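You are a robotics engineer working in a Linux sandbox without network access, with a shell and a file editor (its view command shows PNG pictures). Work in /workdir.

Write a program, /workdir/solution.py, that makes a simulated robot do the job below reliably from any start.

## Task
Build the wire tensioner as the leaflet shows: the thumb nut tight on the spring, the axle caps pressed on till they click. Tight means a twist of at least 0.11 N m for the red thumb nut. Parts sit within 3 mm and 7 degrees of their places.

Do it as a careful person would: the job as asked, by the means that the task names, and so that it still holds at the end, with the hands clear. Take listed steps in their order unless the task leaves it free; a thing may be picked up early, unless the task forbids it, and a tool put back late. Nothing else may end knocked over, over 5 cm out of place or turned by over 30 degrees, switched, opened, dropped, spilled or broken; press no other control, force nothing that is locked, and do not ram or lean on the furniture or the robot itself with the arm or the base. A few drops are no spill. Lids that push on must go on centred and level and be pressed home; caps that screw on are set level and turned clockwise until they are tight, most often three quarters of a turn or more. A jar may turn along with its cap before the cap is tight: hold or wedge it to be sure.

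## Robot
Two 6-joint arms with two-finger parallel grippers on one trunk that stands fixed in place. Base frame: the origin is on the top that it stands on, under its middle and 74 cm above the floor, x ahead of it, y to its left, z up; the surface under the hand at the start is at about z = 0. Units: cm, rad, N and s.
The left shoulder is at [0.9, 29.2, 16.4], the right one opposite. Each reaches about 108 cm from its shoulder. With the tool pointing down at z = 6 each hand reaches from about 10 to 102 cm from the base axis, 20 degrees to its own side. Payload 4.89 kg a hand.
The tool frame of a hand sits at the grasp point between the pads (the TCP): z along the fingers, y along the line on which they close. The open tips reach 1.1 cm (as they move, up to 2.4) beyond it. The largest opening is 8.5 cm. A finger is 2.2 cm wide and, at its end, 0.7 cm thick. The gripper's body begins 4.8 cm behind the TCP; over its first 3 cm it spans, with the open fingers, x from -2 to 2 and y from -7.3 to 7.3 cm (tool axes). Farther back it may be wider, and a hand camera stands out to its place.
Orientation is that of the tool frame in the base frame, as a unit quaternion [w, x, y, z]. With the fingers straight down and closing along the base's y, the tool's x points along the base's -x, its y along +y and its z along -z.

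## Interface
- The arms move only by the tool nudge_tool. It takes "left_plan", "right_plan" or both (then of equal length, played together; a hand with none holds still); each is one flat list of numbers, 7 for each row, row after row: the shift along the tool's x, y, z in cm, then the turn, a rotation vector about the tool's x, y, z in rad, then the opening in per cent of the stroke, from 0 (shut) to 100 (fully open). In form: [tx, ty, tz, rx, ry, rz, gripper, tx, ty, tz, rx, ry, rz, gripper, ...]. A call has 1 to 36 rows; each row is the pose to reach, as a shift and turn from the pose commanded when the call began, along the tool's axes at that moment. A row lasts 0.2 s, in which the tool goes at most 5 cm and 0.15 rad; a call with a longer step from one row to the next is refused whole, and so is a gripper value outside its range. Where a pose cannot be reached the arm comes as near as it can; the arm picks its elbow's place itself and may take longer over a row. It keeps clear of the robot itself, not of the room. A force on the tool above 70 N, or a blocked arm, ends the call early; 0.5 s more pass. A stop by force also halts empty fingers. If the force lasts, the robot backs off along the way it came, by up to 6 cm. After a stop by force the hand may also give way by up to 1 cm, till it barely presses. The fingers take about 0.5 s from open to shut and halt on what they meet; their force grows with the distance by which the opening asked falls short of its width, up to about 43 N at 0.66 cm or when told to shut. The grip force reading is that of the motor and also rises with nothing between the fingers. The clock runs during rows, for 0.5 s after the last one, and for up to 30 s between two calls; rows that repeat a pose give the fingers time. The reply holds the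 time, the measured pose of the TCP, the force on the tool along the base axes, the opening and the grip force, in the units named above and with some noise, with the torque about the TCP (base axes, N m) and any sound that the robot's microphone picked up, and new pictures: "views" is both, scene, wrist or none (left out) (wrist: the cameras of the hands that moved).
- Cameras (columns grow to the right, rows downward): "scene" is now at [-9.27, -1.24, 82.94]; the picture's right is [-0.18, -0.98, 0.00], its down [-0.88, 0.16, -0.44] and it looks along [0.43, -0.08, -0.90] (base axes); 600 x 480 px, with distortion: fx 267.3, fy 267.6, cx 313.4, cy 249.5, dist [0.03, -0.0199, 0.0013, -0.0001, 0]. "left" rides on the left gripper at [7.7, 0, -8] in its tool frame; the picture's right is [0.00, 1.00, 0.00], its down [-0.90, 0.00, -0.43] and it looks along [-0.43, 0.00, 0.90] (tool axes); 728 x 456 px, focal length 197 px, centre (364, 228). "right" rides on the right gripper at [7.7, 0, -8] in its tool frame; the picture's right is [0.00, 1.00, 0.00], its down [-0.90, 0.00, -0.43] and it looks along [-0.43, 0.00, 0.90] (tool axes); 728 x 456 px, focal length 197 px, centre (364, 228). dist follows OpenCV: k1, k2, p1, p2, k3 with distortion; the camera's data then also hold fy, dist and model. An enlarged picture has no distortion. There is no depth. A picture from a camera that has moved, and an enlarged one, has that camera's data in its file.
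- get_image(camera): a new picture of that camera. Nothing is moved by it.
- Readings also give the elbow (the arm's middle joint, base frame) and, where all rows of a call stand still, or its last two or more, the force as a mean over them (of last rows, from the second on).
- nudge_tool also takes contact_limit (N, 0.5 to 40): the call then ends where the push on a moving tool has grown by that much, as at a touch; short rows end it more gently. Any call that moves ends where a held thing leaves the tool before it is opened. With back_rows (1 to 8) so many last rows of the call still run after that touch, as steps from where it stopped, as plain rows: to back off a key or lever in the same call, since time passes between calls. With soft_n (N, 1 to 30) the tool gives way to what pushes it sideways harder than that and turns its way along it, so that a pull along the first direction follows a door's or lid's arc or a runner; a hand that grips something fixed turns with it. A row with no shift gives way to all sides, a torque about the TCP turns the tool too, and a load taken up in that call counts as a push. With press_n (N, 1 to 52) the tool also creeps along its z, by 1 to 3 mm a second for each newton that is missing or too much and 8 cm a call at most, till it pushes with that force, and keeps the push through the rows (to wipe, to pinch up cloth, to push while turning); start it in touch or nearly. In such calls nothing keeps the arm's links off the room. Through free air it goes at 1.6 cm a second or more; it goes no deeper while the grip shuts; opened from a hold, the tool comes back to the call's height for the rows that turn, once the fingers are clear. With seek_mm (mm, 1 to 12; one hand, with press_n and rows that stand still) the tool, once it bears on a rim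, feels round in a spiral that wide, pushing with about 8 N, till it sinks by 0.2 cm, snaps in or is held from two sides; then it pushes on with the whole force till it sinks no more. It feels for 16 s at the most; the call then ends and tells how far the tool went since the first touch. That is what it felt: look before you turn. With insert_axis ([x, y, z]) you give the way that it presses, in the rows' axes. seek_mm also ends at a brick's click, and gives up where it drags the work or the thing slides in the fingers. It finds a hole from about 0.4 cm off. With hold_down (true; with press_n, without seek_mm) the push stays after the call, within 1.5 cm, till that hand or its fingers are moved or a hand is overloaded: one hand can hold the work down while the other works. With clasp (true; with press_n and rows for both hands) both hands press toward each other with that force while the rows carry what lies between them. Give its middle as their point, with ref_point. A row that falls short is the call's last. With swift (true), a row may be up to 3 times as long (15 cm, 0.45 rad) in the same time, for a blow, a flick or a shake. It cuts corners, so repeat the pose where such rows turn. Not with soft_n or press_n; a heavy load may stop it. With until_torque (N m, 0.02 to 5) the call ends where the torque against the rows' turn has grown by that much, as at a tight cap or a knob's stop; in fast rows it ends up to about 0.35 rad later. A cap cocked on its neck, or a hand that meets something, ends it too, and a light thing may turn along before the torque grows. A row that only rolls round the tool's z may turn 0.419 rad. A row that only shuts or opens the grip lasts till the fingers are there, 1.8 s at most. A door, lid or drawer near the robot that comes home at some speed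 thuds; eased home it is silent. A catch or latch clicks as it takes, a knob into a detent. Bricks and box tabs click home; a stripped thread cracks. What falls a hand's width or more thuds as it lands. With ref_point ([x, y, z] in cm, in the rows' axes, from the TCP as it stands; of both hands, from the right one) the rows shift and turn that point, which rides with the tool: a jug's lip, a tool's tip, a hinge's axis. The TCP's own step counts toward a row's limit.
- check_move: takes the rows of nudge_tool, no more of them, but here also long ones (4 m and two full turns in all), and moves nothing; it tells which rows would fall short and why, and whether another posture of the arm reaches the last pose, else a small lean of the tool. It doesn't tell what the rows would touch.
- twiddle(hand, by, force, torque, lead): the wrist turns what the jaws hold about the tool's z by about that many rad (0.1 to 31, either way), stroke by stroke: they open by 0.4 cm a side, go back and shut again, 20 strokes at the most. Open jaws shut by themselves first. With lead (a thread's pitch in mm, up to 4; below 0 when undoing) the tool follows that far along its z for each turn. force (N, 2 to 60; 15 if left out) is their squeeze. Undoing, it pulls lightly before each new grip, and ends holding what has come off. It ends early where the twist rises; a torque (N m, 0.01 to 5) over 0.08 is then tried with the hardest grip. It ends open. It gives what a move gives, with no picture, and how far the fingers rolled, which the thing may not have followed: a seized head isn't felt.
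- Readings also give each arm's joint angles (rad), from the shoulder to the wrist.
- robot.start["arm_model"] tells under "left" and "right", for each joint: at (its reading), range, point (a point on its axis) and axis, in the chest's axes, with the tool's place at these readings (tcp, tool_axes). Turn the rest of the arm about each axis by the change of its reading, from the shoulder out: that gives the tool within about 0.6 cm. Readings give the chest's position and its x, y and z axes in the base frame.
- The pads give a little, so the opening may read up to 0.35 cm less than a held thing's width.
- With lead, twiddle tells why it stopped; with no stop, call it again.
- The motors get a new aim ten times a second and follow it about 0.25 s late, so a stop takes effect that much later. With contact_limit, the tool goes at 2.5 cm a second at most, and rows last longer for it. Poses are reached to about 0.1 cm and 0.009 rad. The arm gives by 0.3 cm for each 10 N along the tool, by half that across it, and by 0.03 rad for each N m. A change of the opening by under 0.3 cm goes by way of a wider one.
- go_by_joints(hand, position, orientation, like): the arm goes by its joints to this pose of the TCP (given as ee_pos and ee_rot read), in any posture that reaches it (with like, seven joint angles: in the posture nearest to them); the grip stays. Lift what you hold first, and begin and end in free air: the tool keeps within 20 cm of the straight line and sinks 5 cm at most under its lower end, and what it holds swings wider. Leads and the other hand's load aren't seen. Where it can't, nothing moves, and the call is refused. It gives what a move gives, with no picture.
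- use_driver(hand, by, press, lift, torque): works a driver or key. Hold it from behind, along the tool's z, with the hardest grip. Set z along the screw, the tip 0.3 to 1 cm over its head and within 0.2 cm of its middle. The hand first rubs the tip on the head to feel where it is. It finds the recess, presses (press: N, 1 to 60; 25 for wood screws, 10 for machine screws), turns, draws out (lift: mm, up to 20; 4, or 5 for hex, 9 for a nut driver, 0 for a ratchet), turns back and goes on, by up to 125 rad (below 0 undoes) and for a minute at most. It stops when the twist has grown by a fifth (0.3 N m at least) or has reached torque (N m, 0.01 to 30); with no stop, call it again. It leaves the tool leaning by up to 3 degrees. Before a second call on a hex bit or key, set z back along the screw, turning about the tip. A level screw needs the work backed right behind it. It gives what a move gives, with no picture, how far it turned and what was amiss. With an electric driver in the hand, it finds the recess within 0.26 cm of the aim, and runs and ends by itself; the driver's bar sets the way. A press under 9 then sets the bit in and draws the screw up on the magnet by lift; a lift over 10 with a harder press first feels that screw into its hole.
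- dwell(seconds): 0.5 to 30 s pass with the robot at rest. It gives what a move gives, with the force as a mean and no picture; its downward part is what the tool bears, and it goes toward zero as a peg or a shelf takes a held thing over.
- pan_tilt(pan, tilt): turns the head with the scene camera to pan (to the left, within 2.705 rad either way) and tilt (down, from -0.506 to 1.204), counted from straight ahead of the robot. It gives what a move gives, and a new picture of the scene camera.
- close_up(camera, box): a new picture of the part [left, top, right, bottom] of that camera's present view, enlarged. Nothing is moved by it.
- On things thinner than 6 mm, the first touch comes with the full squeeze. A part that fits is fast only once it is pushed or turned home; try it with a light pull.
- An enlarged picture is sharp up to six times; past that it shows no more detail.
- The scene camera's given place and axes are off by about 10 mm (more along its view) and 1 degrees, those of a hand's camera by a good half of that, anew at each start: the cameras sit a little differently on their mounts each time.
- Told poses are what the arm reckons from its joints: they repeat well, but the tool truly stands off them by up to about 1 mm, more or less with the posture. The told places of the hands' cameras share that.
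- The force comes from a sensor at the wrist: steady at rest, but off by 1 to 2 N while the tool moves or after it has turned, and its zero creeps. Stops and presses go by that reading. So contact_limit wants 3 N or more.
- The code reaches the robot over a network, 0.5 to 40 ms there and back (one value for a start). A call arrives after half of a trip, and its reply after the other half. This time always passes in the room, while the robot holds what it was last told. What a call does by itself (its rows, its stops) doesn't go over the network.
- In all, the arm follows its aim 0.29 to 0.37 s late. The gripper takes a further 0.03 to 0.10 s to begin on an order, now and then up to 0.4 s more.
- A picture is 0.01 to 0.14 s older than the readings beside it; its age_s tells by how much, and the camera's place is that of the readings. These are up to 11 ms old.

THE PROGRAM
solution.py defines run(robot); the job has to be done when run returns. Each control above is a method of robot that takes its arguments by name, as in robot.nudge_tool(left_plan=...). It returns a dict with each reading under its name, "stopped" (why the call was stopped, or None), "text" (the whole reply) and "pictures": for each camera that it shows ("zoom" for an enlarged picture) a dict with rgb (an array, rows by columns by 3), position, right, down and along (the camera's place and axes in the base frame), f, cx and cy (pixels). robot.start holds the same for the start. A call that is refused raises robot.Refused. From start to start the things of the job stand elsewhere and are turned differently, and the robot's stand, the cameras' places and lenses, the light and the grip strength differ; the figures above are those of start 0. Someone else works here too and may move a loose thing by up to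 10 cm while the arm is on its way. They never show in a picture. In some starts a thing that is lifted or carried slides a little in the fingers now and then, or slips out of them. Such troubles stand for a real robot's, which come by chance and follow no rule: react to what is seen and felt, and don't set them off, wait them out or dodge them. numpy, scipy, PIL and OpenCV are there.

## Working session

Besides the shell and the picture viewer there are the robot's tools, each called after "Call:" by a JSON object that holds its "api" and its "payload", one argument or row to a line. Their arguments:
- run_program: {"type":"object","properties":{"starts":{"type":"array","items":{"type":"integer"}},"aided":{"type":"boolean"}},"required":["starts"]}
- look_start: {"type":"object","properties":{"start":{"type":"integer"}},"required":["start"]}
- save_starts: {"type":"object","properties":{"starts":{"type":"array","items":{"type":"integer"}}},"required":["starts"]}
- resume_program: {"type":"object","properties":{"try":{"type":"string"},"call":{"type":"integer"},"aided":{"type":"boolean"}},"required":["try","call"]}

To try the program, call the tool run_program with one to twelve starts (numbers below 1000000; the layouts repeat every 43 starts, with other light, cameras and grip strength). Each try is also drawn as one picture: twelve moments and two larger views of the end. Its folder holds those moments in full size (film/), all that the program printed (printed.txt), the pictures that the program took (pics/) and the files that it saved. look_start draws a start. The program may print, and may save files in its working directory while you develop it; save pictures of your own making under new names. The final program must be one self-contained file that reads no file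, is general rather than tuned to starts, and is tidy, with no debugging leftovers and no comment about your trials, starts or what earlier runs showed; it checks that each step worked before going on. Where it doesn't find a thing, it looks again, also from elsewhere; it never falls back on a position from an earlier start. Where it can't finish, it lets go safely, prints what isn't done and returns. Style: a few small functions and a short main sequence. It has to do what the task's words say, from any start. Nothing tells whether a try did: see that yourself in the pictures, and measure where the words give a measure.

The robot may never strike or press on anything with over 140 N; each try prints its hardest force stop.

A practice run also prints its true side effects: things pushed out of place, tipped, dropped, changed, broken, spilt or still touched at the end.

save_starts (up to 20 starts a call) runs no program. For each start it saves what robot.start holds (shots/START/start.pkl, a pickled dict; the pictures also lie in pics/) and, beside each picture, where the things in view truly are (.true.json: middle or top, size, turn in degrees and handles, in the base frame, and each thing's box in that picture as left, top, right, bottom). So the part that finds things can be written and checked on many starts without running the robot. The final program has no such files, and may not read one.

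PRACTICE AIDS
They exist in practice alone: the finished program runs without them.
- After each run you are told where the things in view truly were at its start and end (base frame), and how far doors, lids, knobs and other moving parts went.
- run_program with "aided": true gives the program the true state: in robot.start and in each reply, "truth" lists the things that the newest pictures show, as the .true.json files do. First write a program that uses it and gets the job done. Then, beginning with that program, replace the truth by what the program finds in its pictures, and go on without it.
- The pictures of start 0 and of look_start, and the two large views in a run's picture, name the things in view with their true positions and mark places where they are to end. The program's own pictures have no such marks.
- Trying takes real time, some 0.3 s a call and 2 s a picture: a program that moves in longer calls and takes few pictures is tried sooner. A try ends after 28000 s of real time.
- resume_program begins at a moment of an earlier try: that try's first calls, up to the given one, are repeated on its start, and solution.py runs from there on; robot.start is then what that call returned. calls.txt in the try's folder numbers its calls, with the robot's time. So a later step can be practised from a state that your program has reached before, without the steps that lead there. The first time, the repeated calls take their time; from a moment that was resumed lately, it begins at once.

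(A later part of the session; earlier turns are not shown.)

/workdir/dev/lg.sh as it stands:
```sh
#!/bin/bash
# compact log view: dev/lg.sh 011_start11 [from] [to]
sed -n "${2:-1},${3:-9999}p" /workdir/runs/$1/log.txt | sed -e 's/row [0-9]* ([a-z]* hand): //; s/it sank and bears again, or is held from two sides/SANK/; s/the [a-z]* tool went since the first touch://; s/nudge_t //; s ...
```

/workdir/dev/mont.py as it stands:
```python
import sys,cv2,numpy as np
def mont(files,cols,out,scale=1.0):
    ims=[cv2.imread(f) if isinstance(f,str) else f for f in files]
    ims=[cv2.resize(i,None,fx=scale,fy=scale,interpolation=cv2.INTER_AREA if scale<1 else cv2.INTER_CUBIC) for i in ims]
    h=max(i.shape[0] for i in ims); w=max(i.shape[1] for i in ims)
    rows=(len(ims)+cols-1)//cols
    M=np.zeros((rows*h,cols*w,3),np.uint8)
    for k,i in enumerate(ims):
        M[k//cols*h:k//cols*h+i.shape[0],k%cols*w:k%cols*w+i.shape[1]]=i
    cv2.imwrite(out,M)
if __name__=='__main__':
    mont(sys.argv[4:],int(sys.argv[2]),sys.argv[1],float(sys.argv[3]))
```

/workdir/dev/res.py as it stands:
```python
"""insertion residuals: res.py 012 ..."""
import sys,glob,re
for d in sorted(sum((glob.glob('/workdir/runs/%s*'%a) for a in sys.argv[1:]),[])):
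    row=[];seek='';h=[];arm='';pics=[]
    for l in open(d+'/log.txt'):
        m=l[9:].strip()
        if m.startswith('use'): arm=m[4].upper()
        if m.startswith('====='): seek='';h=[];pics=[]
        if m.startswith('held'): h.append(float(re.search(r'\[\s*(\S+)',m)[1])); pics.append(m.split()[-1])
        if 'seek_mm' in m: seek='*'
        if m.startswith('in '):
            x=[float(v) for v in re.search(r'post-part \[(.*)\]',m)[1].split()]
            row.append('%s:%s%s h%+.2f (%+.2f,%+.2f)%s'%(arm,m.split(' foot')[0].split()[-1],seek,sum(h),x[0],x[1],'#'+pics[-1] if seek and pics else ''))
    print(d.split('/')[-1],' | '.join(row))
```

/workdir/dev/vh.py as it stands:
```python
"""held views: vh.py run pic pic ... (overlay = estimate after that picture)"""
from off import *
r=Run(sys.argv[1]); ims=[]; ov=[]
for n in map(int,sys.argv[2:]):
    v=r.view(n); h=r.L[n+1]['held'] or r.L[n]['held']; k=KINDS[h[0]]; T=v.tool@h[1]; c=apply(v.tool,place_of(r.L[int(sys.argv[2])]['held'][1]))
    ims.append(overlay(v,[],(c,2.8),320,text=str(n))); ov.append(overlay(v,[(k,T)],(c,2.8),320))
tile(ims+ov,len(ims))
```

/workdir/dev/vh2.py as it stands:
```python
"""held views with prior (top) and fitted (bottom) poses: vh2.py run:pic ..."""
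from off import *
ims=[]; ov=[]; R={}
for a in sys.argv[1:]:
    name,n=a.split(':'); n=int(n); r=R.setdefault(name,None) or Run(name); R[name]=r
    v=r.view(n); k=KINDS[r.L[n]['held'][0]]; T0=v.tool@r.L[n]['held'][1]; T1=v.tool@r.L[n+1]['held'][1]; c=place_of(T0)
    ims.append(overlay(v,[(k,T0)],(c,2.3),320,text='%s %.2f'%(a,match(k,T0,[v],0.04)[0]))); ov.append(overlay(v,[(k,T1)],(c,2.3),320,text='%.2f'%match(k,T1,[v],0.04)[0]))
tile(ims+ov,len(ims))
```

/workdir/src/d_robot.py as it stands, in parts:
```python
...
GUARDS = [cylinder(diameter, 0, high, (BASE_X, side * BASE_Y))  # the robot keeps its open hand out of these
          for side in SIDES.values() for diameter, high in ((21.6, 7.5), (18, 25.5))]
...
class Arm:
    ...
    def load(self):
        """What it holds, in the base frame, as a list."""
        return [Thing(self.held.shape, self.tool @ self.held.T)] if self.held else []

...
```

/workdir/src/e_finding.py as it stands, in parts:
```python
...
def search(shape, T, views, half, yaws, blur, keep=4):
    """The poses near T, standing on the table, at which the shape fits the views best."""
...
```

```bash
cd /workdir
python3 dev/res.py 015 | cut -c1-420; grep -h "calibrate" runs/015*/log.txt | sed 's/.*calibrate//; s/\[.*\]//' | tr '\n' ';'; echo; python3 dev/sm.py 015_start4 | cut -c1-250 | head -30;  W=260 dev/lg.sh 015_start4 9 45
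```

```text
015_start0 R:guide h-0.02 (-0.04,-0.08) | R:pad* h-0.10 (-0.02,-0.06)#44 | R:pad* h+0.05 (-0.01,+0.04)#52 | L:disc h-0.11 (+0.04,+0.02) | L:spring h-0.17 (+0.02,-0.01) | L:nut h+0.07 (+0.01,-0.01) | L:pulley h+0.02 (-0.06,+0.00) | L:pulley h+0.03 (-0.02,-0.02) | L:cap h+0.06 (-0.04,+0.02) | L:cap h+0.06 (-0.00,-0.04) | L:cap h+0.04 (+0.01,+0.03)
015_start1 R:guide h-0.19 (-0.08,-0.10) | R:pad h+0.05 (-0.02,+0.10) | R:pad h-0.01 (-0.02,+0.07) | R:disc h-0.13 (+0.08,+0.05) | R:spring h-0.20 (+0.02,-0.03) | R:nut h-0.18 (+0.11,-0.02)
015_start14 R:guide h-0.10 (+0.07,+0.06) | R:pad* h-0.08 (+0.10,-0.04)#43 | L:pad h+0.00 (-0.00,+0.04) | R:disc h+0.02 (+0.06,-0.03) | R:spring h+0.00 (+0.02,+0.03) | R:nut* h-0.01 (+0.00,-0.10)#75 | R:pulley h+0.11 (-0.09,+0.02) | R:pulley* h+0.16 (-0.15,-0.01)#97 | L:cap h+0.06 (+0.05,-0.00) | L:cap h-0.04 (+0.01,-0.02)
015_start15 L:guide h+0.03 (-0.04,-0.02) | L:pad h-0.03 (+0.05,+0.00) | R:pad h-0.02 (+0.09,+0.08) | R:disc h-0.19 (+0.12,-0.11) | L:spring h-0.11 (+0.02,+0.02) | R:nut h+0.09 (+0.00,+0.07) | L:pulley h+0.00 (-0.02,+0.01) | L:pulley h+0.07 (-0.02,-0.06) | L:cap h-0.07 (+0.03,+0.01) | L:cap h+0.04 (+0.00,-0.02)
015_start18 R:guide h+0.02 (-0.03,+0.02) | R:pad h-0.09 (+0.01,-0.06) | R:pad h+0.06 (-0.08,-0.01) | R:disc h-0.03 (+0.05,+0.05) | R:spring h+0.01 (-0.02,+0.00) | R:nut h+0.09 (+0.02,+0.06) | R:pulley h+0.06 (+0.01,+0.08) | L:pulley h+0.01 (+0.02,+0.04) | L:cap h+0.00 (-0.00,+0.01) | L:cap h-0.07 (+0.02,+0.03)
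015_start19 R:guide h+0.04 (+0.10,-0.05) | R:pad h-0.05 (+0.07,+0.04) | R:pad* h-0.03 (+0.03,+0.08)#65 | R:disc h-0.13 (+0.08,-0.05) | R:spring h-0.21 (+0.04,+0.03) | R:nut h+0.09 (-0.08,+0.00) | R:pulley h+0.01 (+0.04,-0.05) | R:pulley h+0.16 (-0.07,-0.05) | L:cap h+0.03 (+0.00,+0.03)
015_start2 R:guide* h+0.07 (-0.21,-0.07)#36 | R:pad h-0.01 (+0.02,+0.06) | R:pad* h-0.11 (+0.05,-0.08)#52 | R:disc h-0.08 (+0.08,+0.04) | R:spring h-0.17 (+0.04,-0.03) | R:nut h-0.11 (+0.06,-0.07) | L:pulley h+0.08 (-0.06,+0.03) | L:pulley h+0.00 (-0.06,-0.01) | L:cap h+0.00 (+0.07,+0.02) | L:cap h-0.01 (+0.02,-0.01)
015_start4 
 left True  tip -0.08; right True  tip -0.08; left True  tip -0.10; right True  tip -0.06; left True  tip -0.08; right True  tip -0.08; left True  tip -0.06; right True  tip -0.06; left True  tip -0.04; right True  tip -0.08; left True  tip -0.06; right True  tip -0.06; left True  tip -0.08; right True  tip -0.04; left True  tip -0.08; left True  tip -0.08; left True  tip -0.08;
## 015_start4 225  244 END done 0 real 407 pics 42
     >L chk chk chk nr chk chk chk nr chk chk chk nr chk chk chk nr chk chk chk nr chk chk chk nr chk chk chk nr chk chk chk nr 
        !!64 survey : the left arm finds no way chk chk chk nr chk chk chk nr chk chk chk nr chk chk chk nr chk chk chk nr chk chk chk nr chk chk chk nr chk chk chk nr chk chk chk nr chk chk chk nr 
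        !!133 survey : the left arm finds no way chk chk chk nr chk chk chk nr chk chk chk nr chk chk chk nr chk chk chk nr chk chk chk nr 
        !!199 use : the right arm did not get there: it fell short nr
 44 72 check: left (row 1: the arm would meet the other arm; short by 1.0 cm and 0.0 rad; no clear posture reaches the last pose from here)
 45 72 check: left (row 1: the arm would meet the other arm; short by 1.0 cm and 0.0 rad; no clear posture reaches the last pose from here)
 46 72 check: left (row 1: the arm would meet the other arm; short by 1.0 cm and 0.0 rad; no clear posture reaches the last pose from here)
 46 72 no route to [31. -24. 30.]
 47 72 check: left (row 1: the arm would meet the other arm; short by 0.9 cm and 0.0 rad; no clear posture reaches the last pose from here)
 48 72 check: left (row 1: the arm would meet the other arm; short by 0.9 cm and 0.0 rad; no clear posture reaches the last pose from here)
 49 72 check: left (row 1: the arm would meet the other arm; short by 0.9 cm and 0.0 rad; no clear posture reaches the last pose from here)
 49 72 no route to [26. -24. 35.]
 50 72 check: left (row 1: the arm would meet the other arm; short by 0.5 cm and 0.0 rad; no clear posture reaches the last pose from here; it does with the tool turned by [-0.524, 0.
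 51 72 check: left (row 1: the arm would meet the other arm; short by 0.5 cm and 0.0 rad; no clear posture reaches the last pose from here; it does with the tool turned by [-0.524
 52 72 check: left (row 1: the arm would meet the other arm; short by 0.5 cm and 0.0 rad; no clear posture reaches the last pose from here; it does with the tool turned by [-0.524
 52 72 no route to [26. -17. 30.]
 53 72 check: left (row 1: the arm would meet the other arm; short by 0.7 cm and 0.0 rad; no clear posture reaches the last pose from here)
 54 72 check: left (row 1: the arm would meet the other arm; short by 0.7 cm and 0.0 rad; no clear posture reaches the last pose from here)
 55 72 check: left (row 1: the arm would meet the other arm; short by 0.7 cm and 0.0 rad; no clear posture reaches the last pose from here)
 55 72 no route to [31. -24. 35.]
 56 72 check: left (row 2: the arm would meet the other arm; short by 1.0 cm and 0.0 rad; no clear posture reaches the last pose from here; it does with the tool turned by [-0.262, 0.0, 0.0] rad ab
 57 72 check: left (row 2: the arm would meet the other arm; short by 1.0 cm and 0.0 rad; no clear posture reaches the last pose from here; it does with the tool turned by [-0.262, 0.0, 0.0] rad
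 58 72 check: left (row 2: the arm would meet the other arm; short by 1.0 cm and 0.0 rad; no clear posture reaches the last pose from here; it does with the tool turned by [-0.262, 0.0, 0.0] rad
 58 72 no route to [31. -17. 30.]
 59 72 check: left (row 2: the arm would meet the other arm; short by 1.6 cm and 0.0 rad; no clear posture reaches the last pose from here)
 60 72 check: left (row 2: the arm would meet the other arm; short by 1.6 cm and 0.0 rad; no clear posture reaches the last pose from here)
 61 72 check: left (row 2: the arm would meet the other arm; short by 1.6 cm and 0.0 rad; no clear posture reaches the last pose from here)
 61 72 no route to [26. -17. 35.]
 62 72 check: left (row 4: the arm would meet the other arm; short by 1.5 cm and 0.0 rad; no clear posture reaches the last pose from here; it does with the tool turned by [-0.524, 0.0, 0.0] rad about
 63 72 check: left (row 4: the arm would meet the other arm; short by 1.5 cm and 0.0 rad; no clear posture reaches the last pose from here; it does with the tool turned by [-0.524, 0.0, 0.0] rad a
 64 72 check: left (row 4: the arm would meet the other arm; short by 1.5 cm and 0.0 rad; no clear posture reaches the last pose from here; it does with the tool turned by [-0.524, 0.0, 0.0] rad a
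 64 72 no route to [31. -17. 35.]
 64 72 !! TROUBLE in survey : the left arm finds no way
 91 118 calibrate left True [21.95 -6. -0.06] [21.97 -5.99 0. ] -1.572 [-0.63 0.07 -0.78] tip -0.08
 95 124 furniture [([23.6, 17.3], -84, 0.53), ([21.9, -27.4], -90, 0.55), ([47.5, -3.0], -83, 0.65)]
100 130 check: left (row 1: the arm would meet the other arm; short by 0.7 cm and 0.0 rad; no clear posture reaches the last pose from here; it does with the tool turned by [-0.262, 0.0, 0.0] rad about the base
101 130 check: left (row 1: the arm would meet the other arm; short by 0.7 cm and 0.0 rad; no clear posture reaches the last pose from here; it does with the tool turned by [-0.262, 0.0, 0.0] rad about the b
102 130 check: left (row 1: the arm would meet the other arm; short by 0.7 cm and 0.0 rad; no clear posture reaches the last pose from here; it does with the tool turned by [-0.262, 0.0, 0.0] rad about the b
102 130 no route to [36. -24. 30.]
103 130 check: left (row 3: the arm would meet the other arm; short by 1.2 cm and 0.0 rad; no clear posture reaches the last pose from here)
104 130 check: left (row 3: the arm would meet the other arm; short by 1.2 cm and 0.0 rad; no clear posture reaches the last pose from here)
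```

```bash
cd /workdir && W=300 dev/lg.sh 015_start4 1 5; head -12 runs/015_start4/calls.txt | tr '\n' ';'; python3 - <<'E'
import pickle,glob
for s in range(20):
    d=pickle.load(open(f'/workdir/shots/{s}/start.pkl','rb'))
    print(s,d['left_ee_pos'],d['right_ee_pos'],'elb',d['left_elbow'],d['right_elbow'], d['right_joint angles'][:2])
E
ls runs/015_start4/film; python3 dev/mont.py /tmp/o.png 2 1.05 $(ls runs/015_start4/film/* | sed -n '1p;2p;4p;12p')
```

```text
 5 13 [] the force on the tool passed its limit at 70 N (the readings are from after the stop) [15.63, -68.44, 42.52]
 7 19 use left
 32 59 calibrate left True [22.45 -5.23 -0.79] [21.98 -6.01 0. ] -1.571 [-0.62 0.1 -0.79] tip -0.08
 36 66 furniture [([23.5, 17.3], -84, 0.52), ([22.0, -27.5], -90, 0.55), ([47.4, -3.0], -83, 0.65)]
 41 72 check: left (row 1: the arm would meet the other arm; short by 1.0 cm and 0.0 rad; no clear posture reaches the last pose from here)
1 2.1 s nudge_tool;2 7.0 s nudge_tool;3 10.1 s nudge_tool;4 11.4 s nudge_tool;5 13.0 s nudge_tool;6 17.9 s nudge_tool;7 19.0 s nudge_tool;8 20.1 s nudge_tool;9 22.4 s nudge_tool;10 22.4 s get_image;11 22.5 s close_up;12 35.0 s check_move;0 [55.53, 7.85, 34.09] [52.7, -39.41, 26.04] elb [14.49, 37.9, 57.81] [2.81, -40.49, 58.8] [-0.234, -0.082]
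1 [55.87, 5.3, 28.82] [41.73, -37.46, 32.14] elb [16.19, 36.71, 57.3] [-9.11, -37.3, 55.88] [-0.257, -0.38]
2 [62.26, 22.4, 28.77] [52.42, -32.91, 31.29] elb [14.99, 40.31, 57.92] [2.4, -41.0, 58.69] [-0.093, -0.087]
3 [58.72, 12.21, 30.54] [67.34, -42.7, 27.56] elb [15.3, 38.51, 57.69] [17.0, -43.89, 57.39] [-0.23, 0.265]
4 [47.47, -1.13, 24.35] [15.43, -66.93, 34.23] elb [14.11, 35.9, 57.71] [10.8, -17.11, 50.51] [-1.735, -0.639]
5 [55.22, 9.89, 29.55] [46.64, -41.08, 30.54] elb [13.49, 38.49, 58.1] [-4.0, -38.0, 57.51] [-0.314, -0.255]
6 [53.53, 16.78, 26.75] [67.83, -29.25, 25.89] elb [9.41, 40.49, 58.68] [19.0, -41.41, 56.9] [-0.01, 0.312]
7 [47.52, 0.44, 27.98] [41.76, -50.02, 29.98] elb [12.8, 36.99, 58.11] [-6.09, -32.99, 56.12] [-0.593, -0.363]
8 [59.51, 34.81, 30.4] [58.0, -22.69, 31.03] elb [9.31, 41.7, 58.8] [10.7, -40.8, 58.58] [0.112, 0.113]
9 [52.16, 20.64, 34.35] [55.09, -25.55, 32.08] elb [5.8, 41.31, 58.9] [6.89, -41.21, 58.91] [0.061, 0.023]
10 [60.66, 22.57, 25.25] [61.63, -36.91, 27.49] elb [14.1, 40.41, 58.1] [11.7, -42.09, 58.49] [-0.15, 0.133]
11 [60.73, 27.42, 27.49] [52.04, -21.03, 27.09] elb [12.39, 41.19, 58.4] [6.19, -41.28, 58.91] [0.159, 0.007]
12 [51.49, 22.22, 27.11] [51.56, -22.1, 29.86] elb [5.19, 41.41, 58.89] [4.9, -41.49, 58.9] [0.14, -0.024]
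13 [53.25, 17.55, 33.08] [55.0, -38.03, 28.37] elb [8.09, 40.78, 58.81] [4.81, -41.09, 58.9] [-0.194, -0.033]
14 [52.49, 39.2, 25.01] [55.87, -4.2, 32.62] elb [2.8, 40.5, 58.79] [16.5, -36.39, 57.19] [0.433, 0.284]
15 [55.29, 9.14, 29.3] [58.61, -41.93, 28.88] elb [13.98, 38.31, 57.98] [8.2, -41.91, 58.93] [-0.257, 0.049]
16 [51.58, 49.12, 34.28] [55.08, -10.63, 29.95] elb [1.78, 39.2, 58.58] [13.02, -38.79, 58.21] [0.337, 0.182]
17 [52.04, 35.16, 24.98] [53.75, -16.06, 34.57] elb [2.69, 40.81, 58.8] [9.21, -40.5, 58.82] [0.248, 0.082]
18 [54.44, 13.62, 33.3] [52.35, -38.08, 32.75] elb [10.91, 39.8, 58.59] [1.59, -40.39, 58.59] [-0.208, -0.11]
19 [64.96, 6.25, 26.42] [53.07, -40.18, 29.67] elb [23.32, 35.0, 54.6] [2.5, -40.41, 58.7] [-0.25, -0.089]
00_0s.png
01_13s.png
02_42s.png
03_58s.png
04_76s.png
05_101s.png
06_123s.png
07_139s.png
08_171s.png
09_192s.png
10_229s.png
11_244s.png
```

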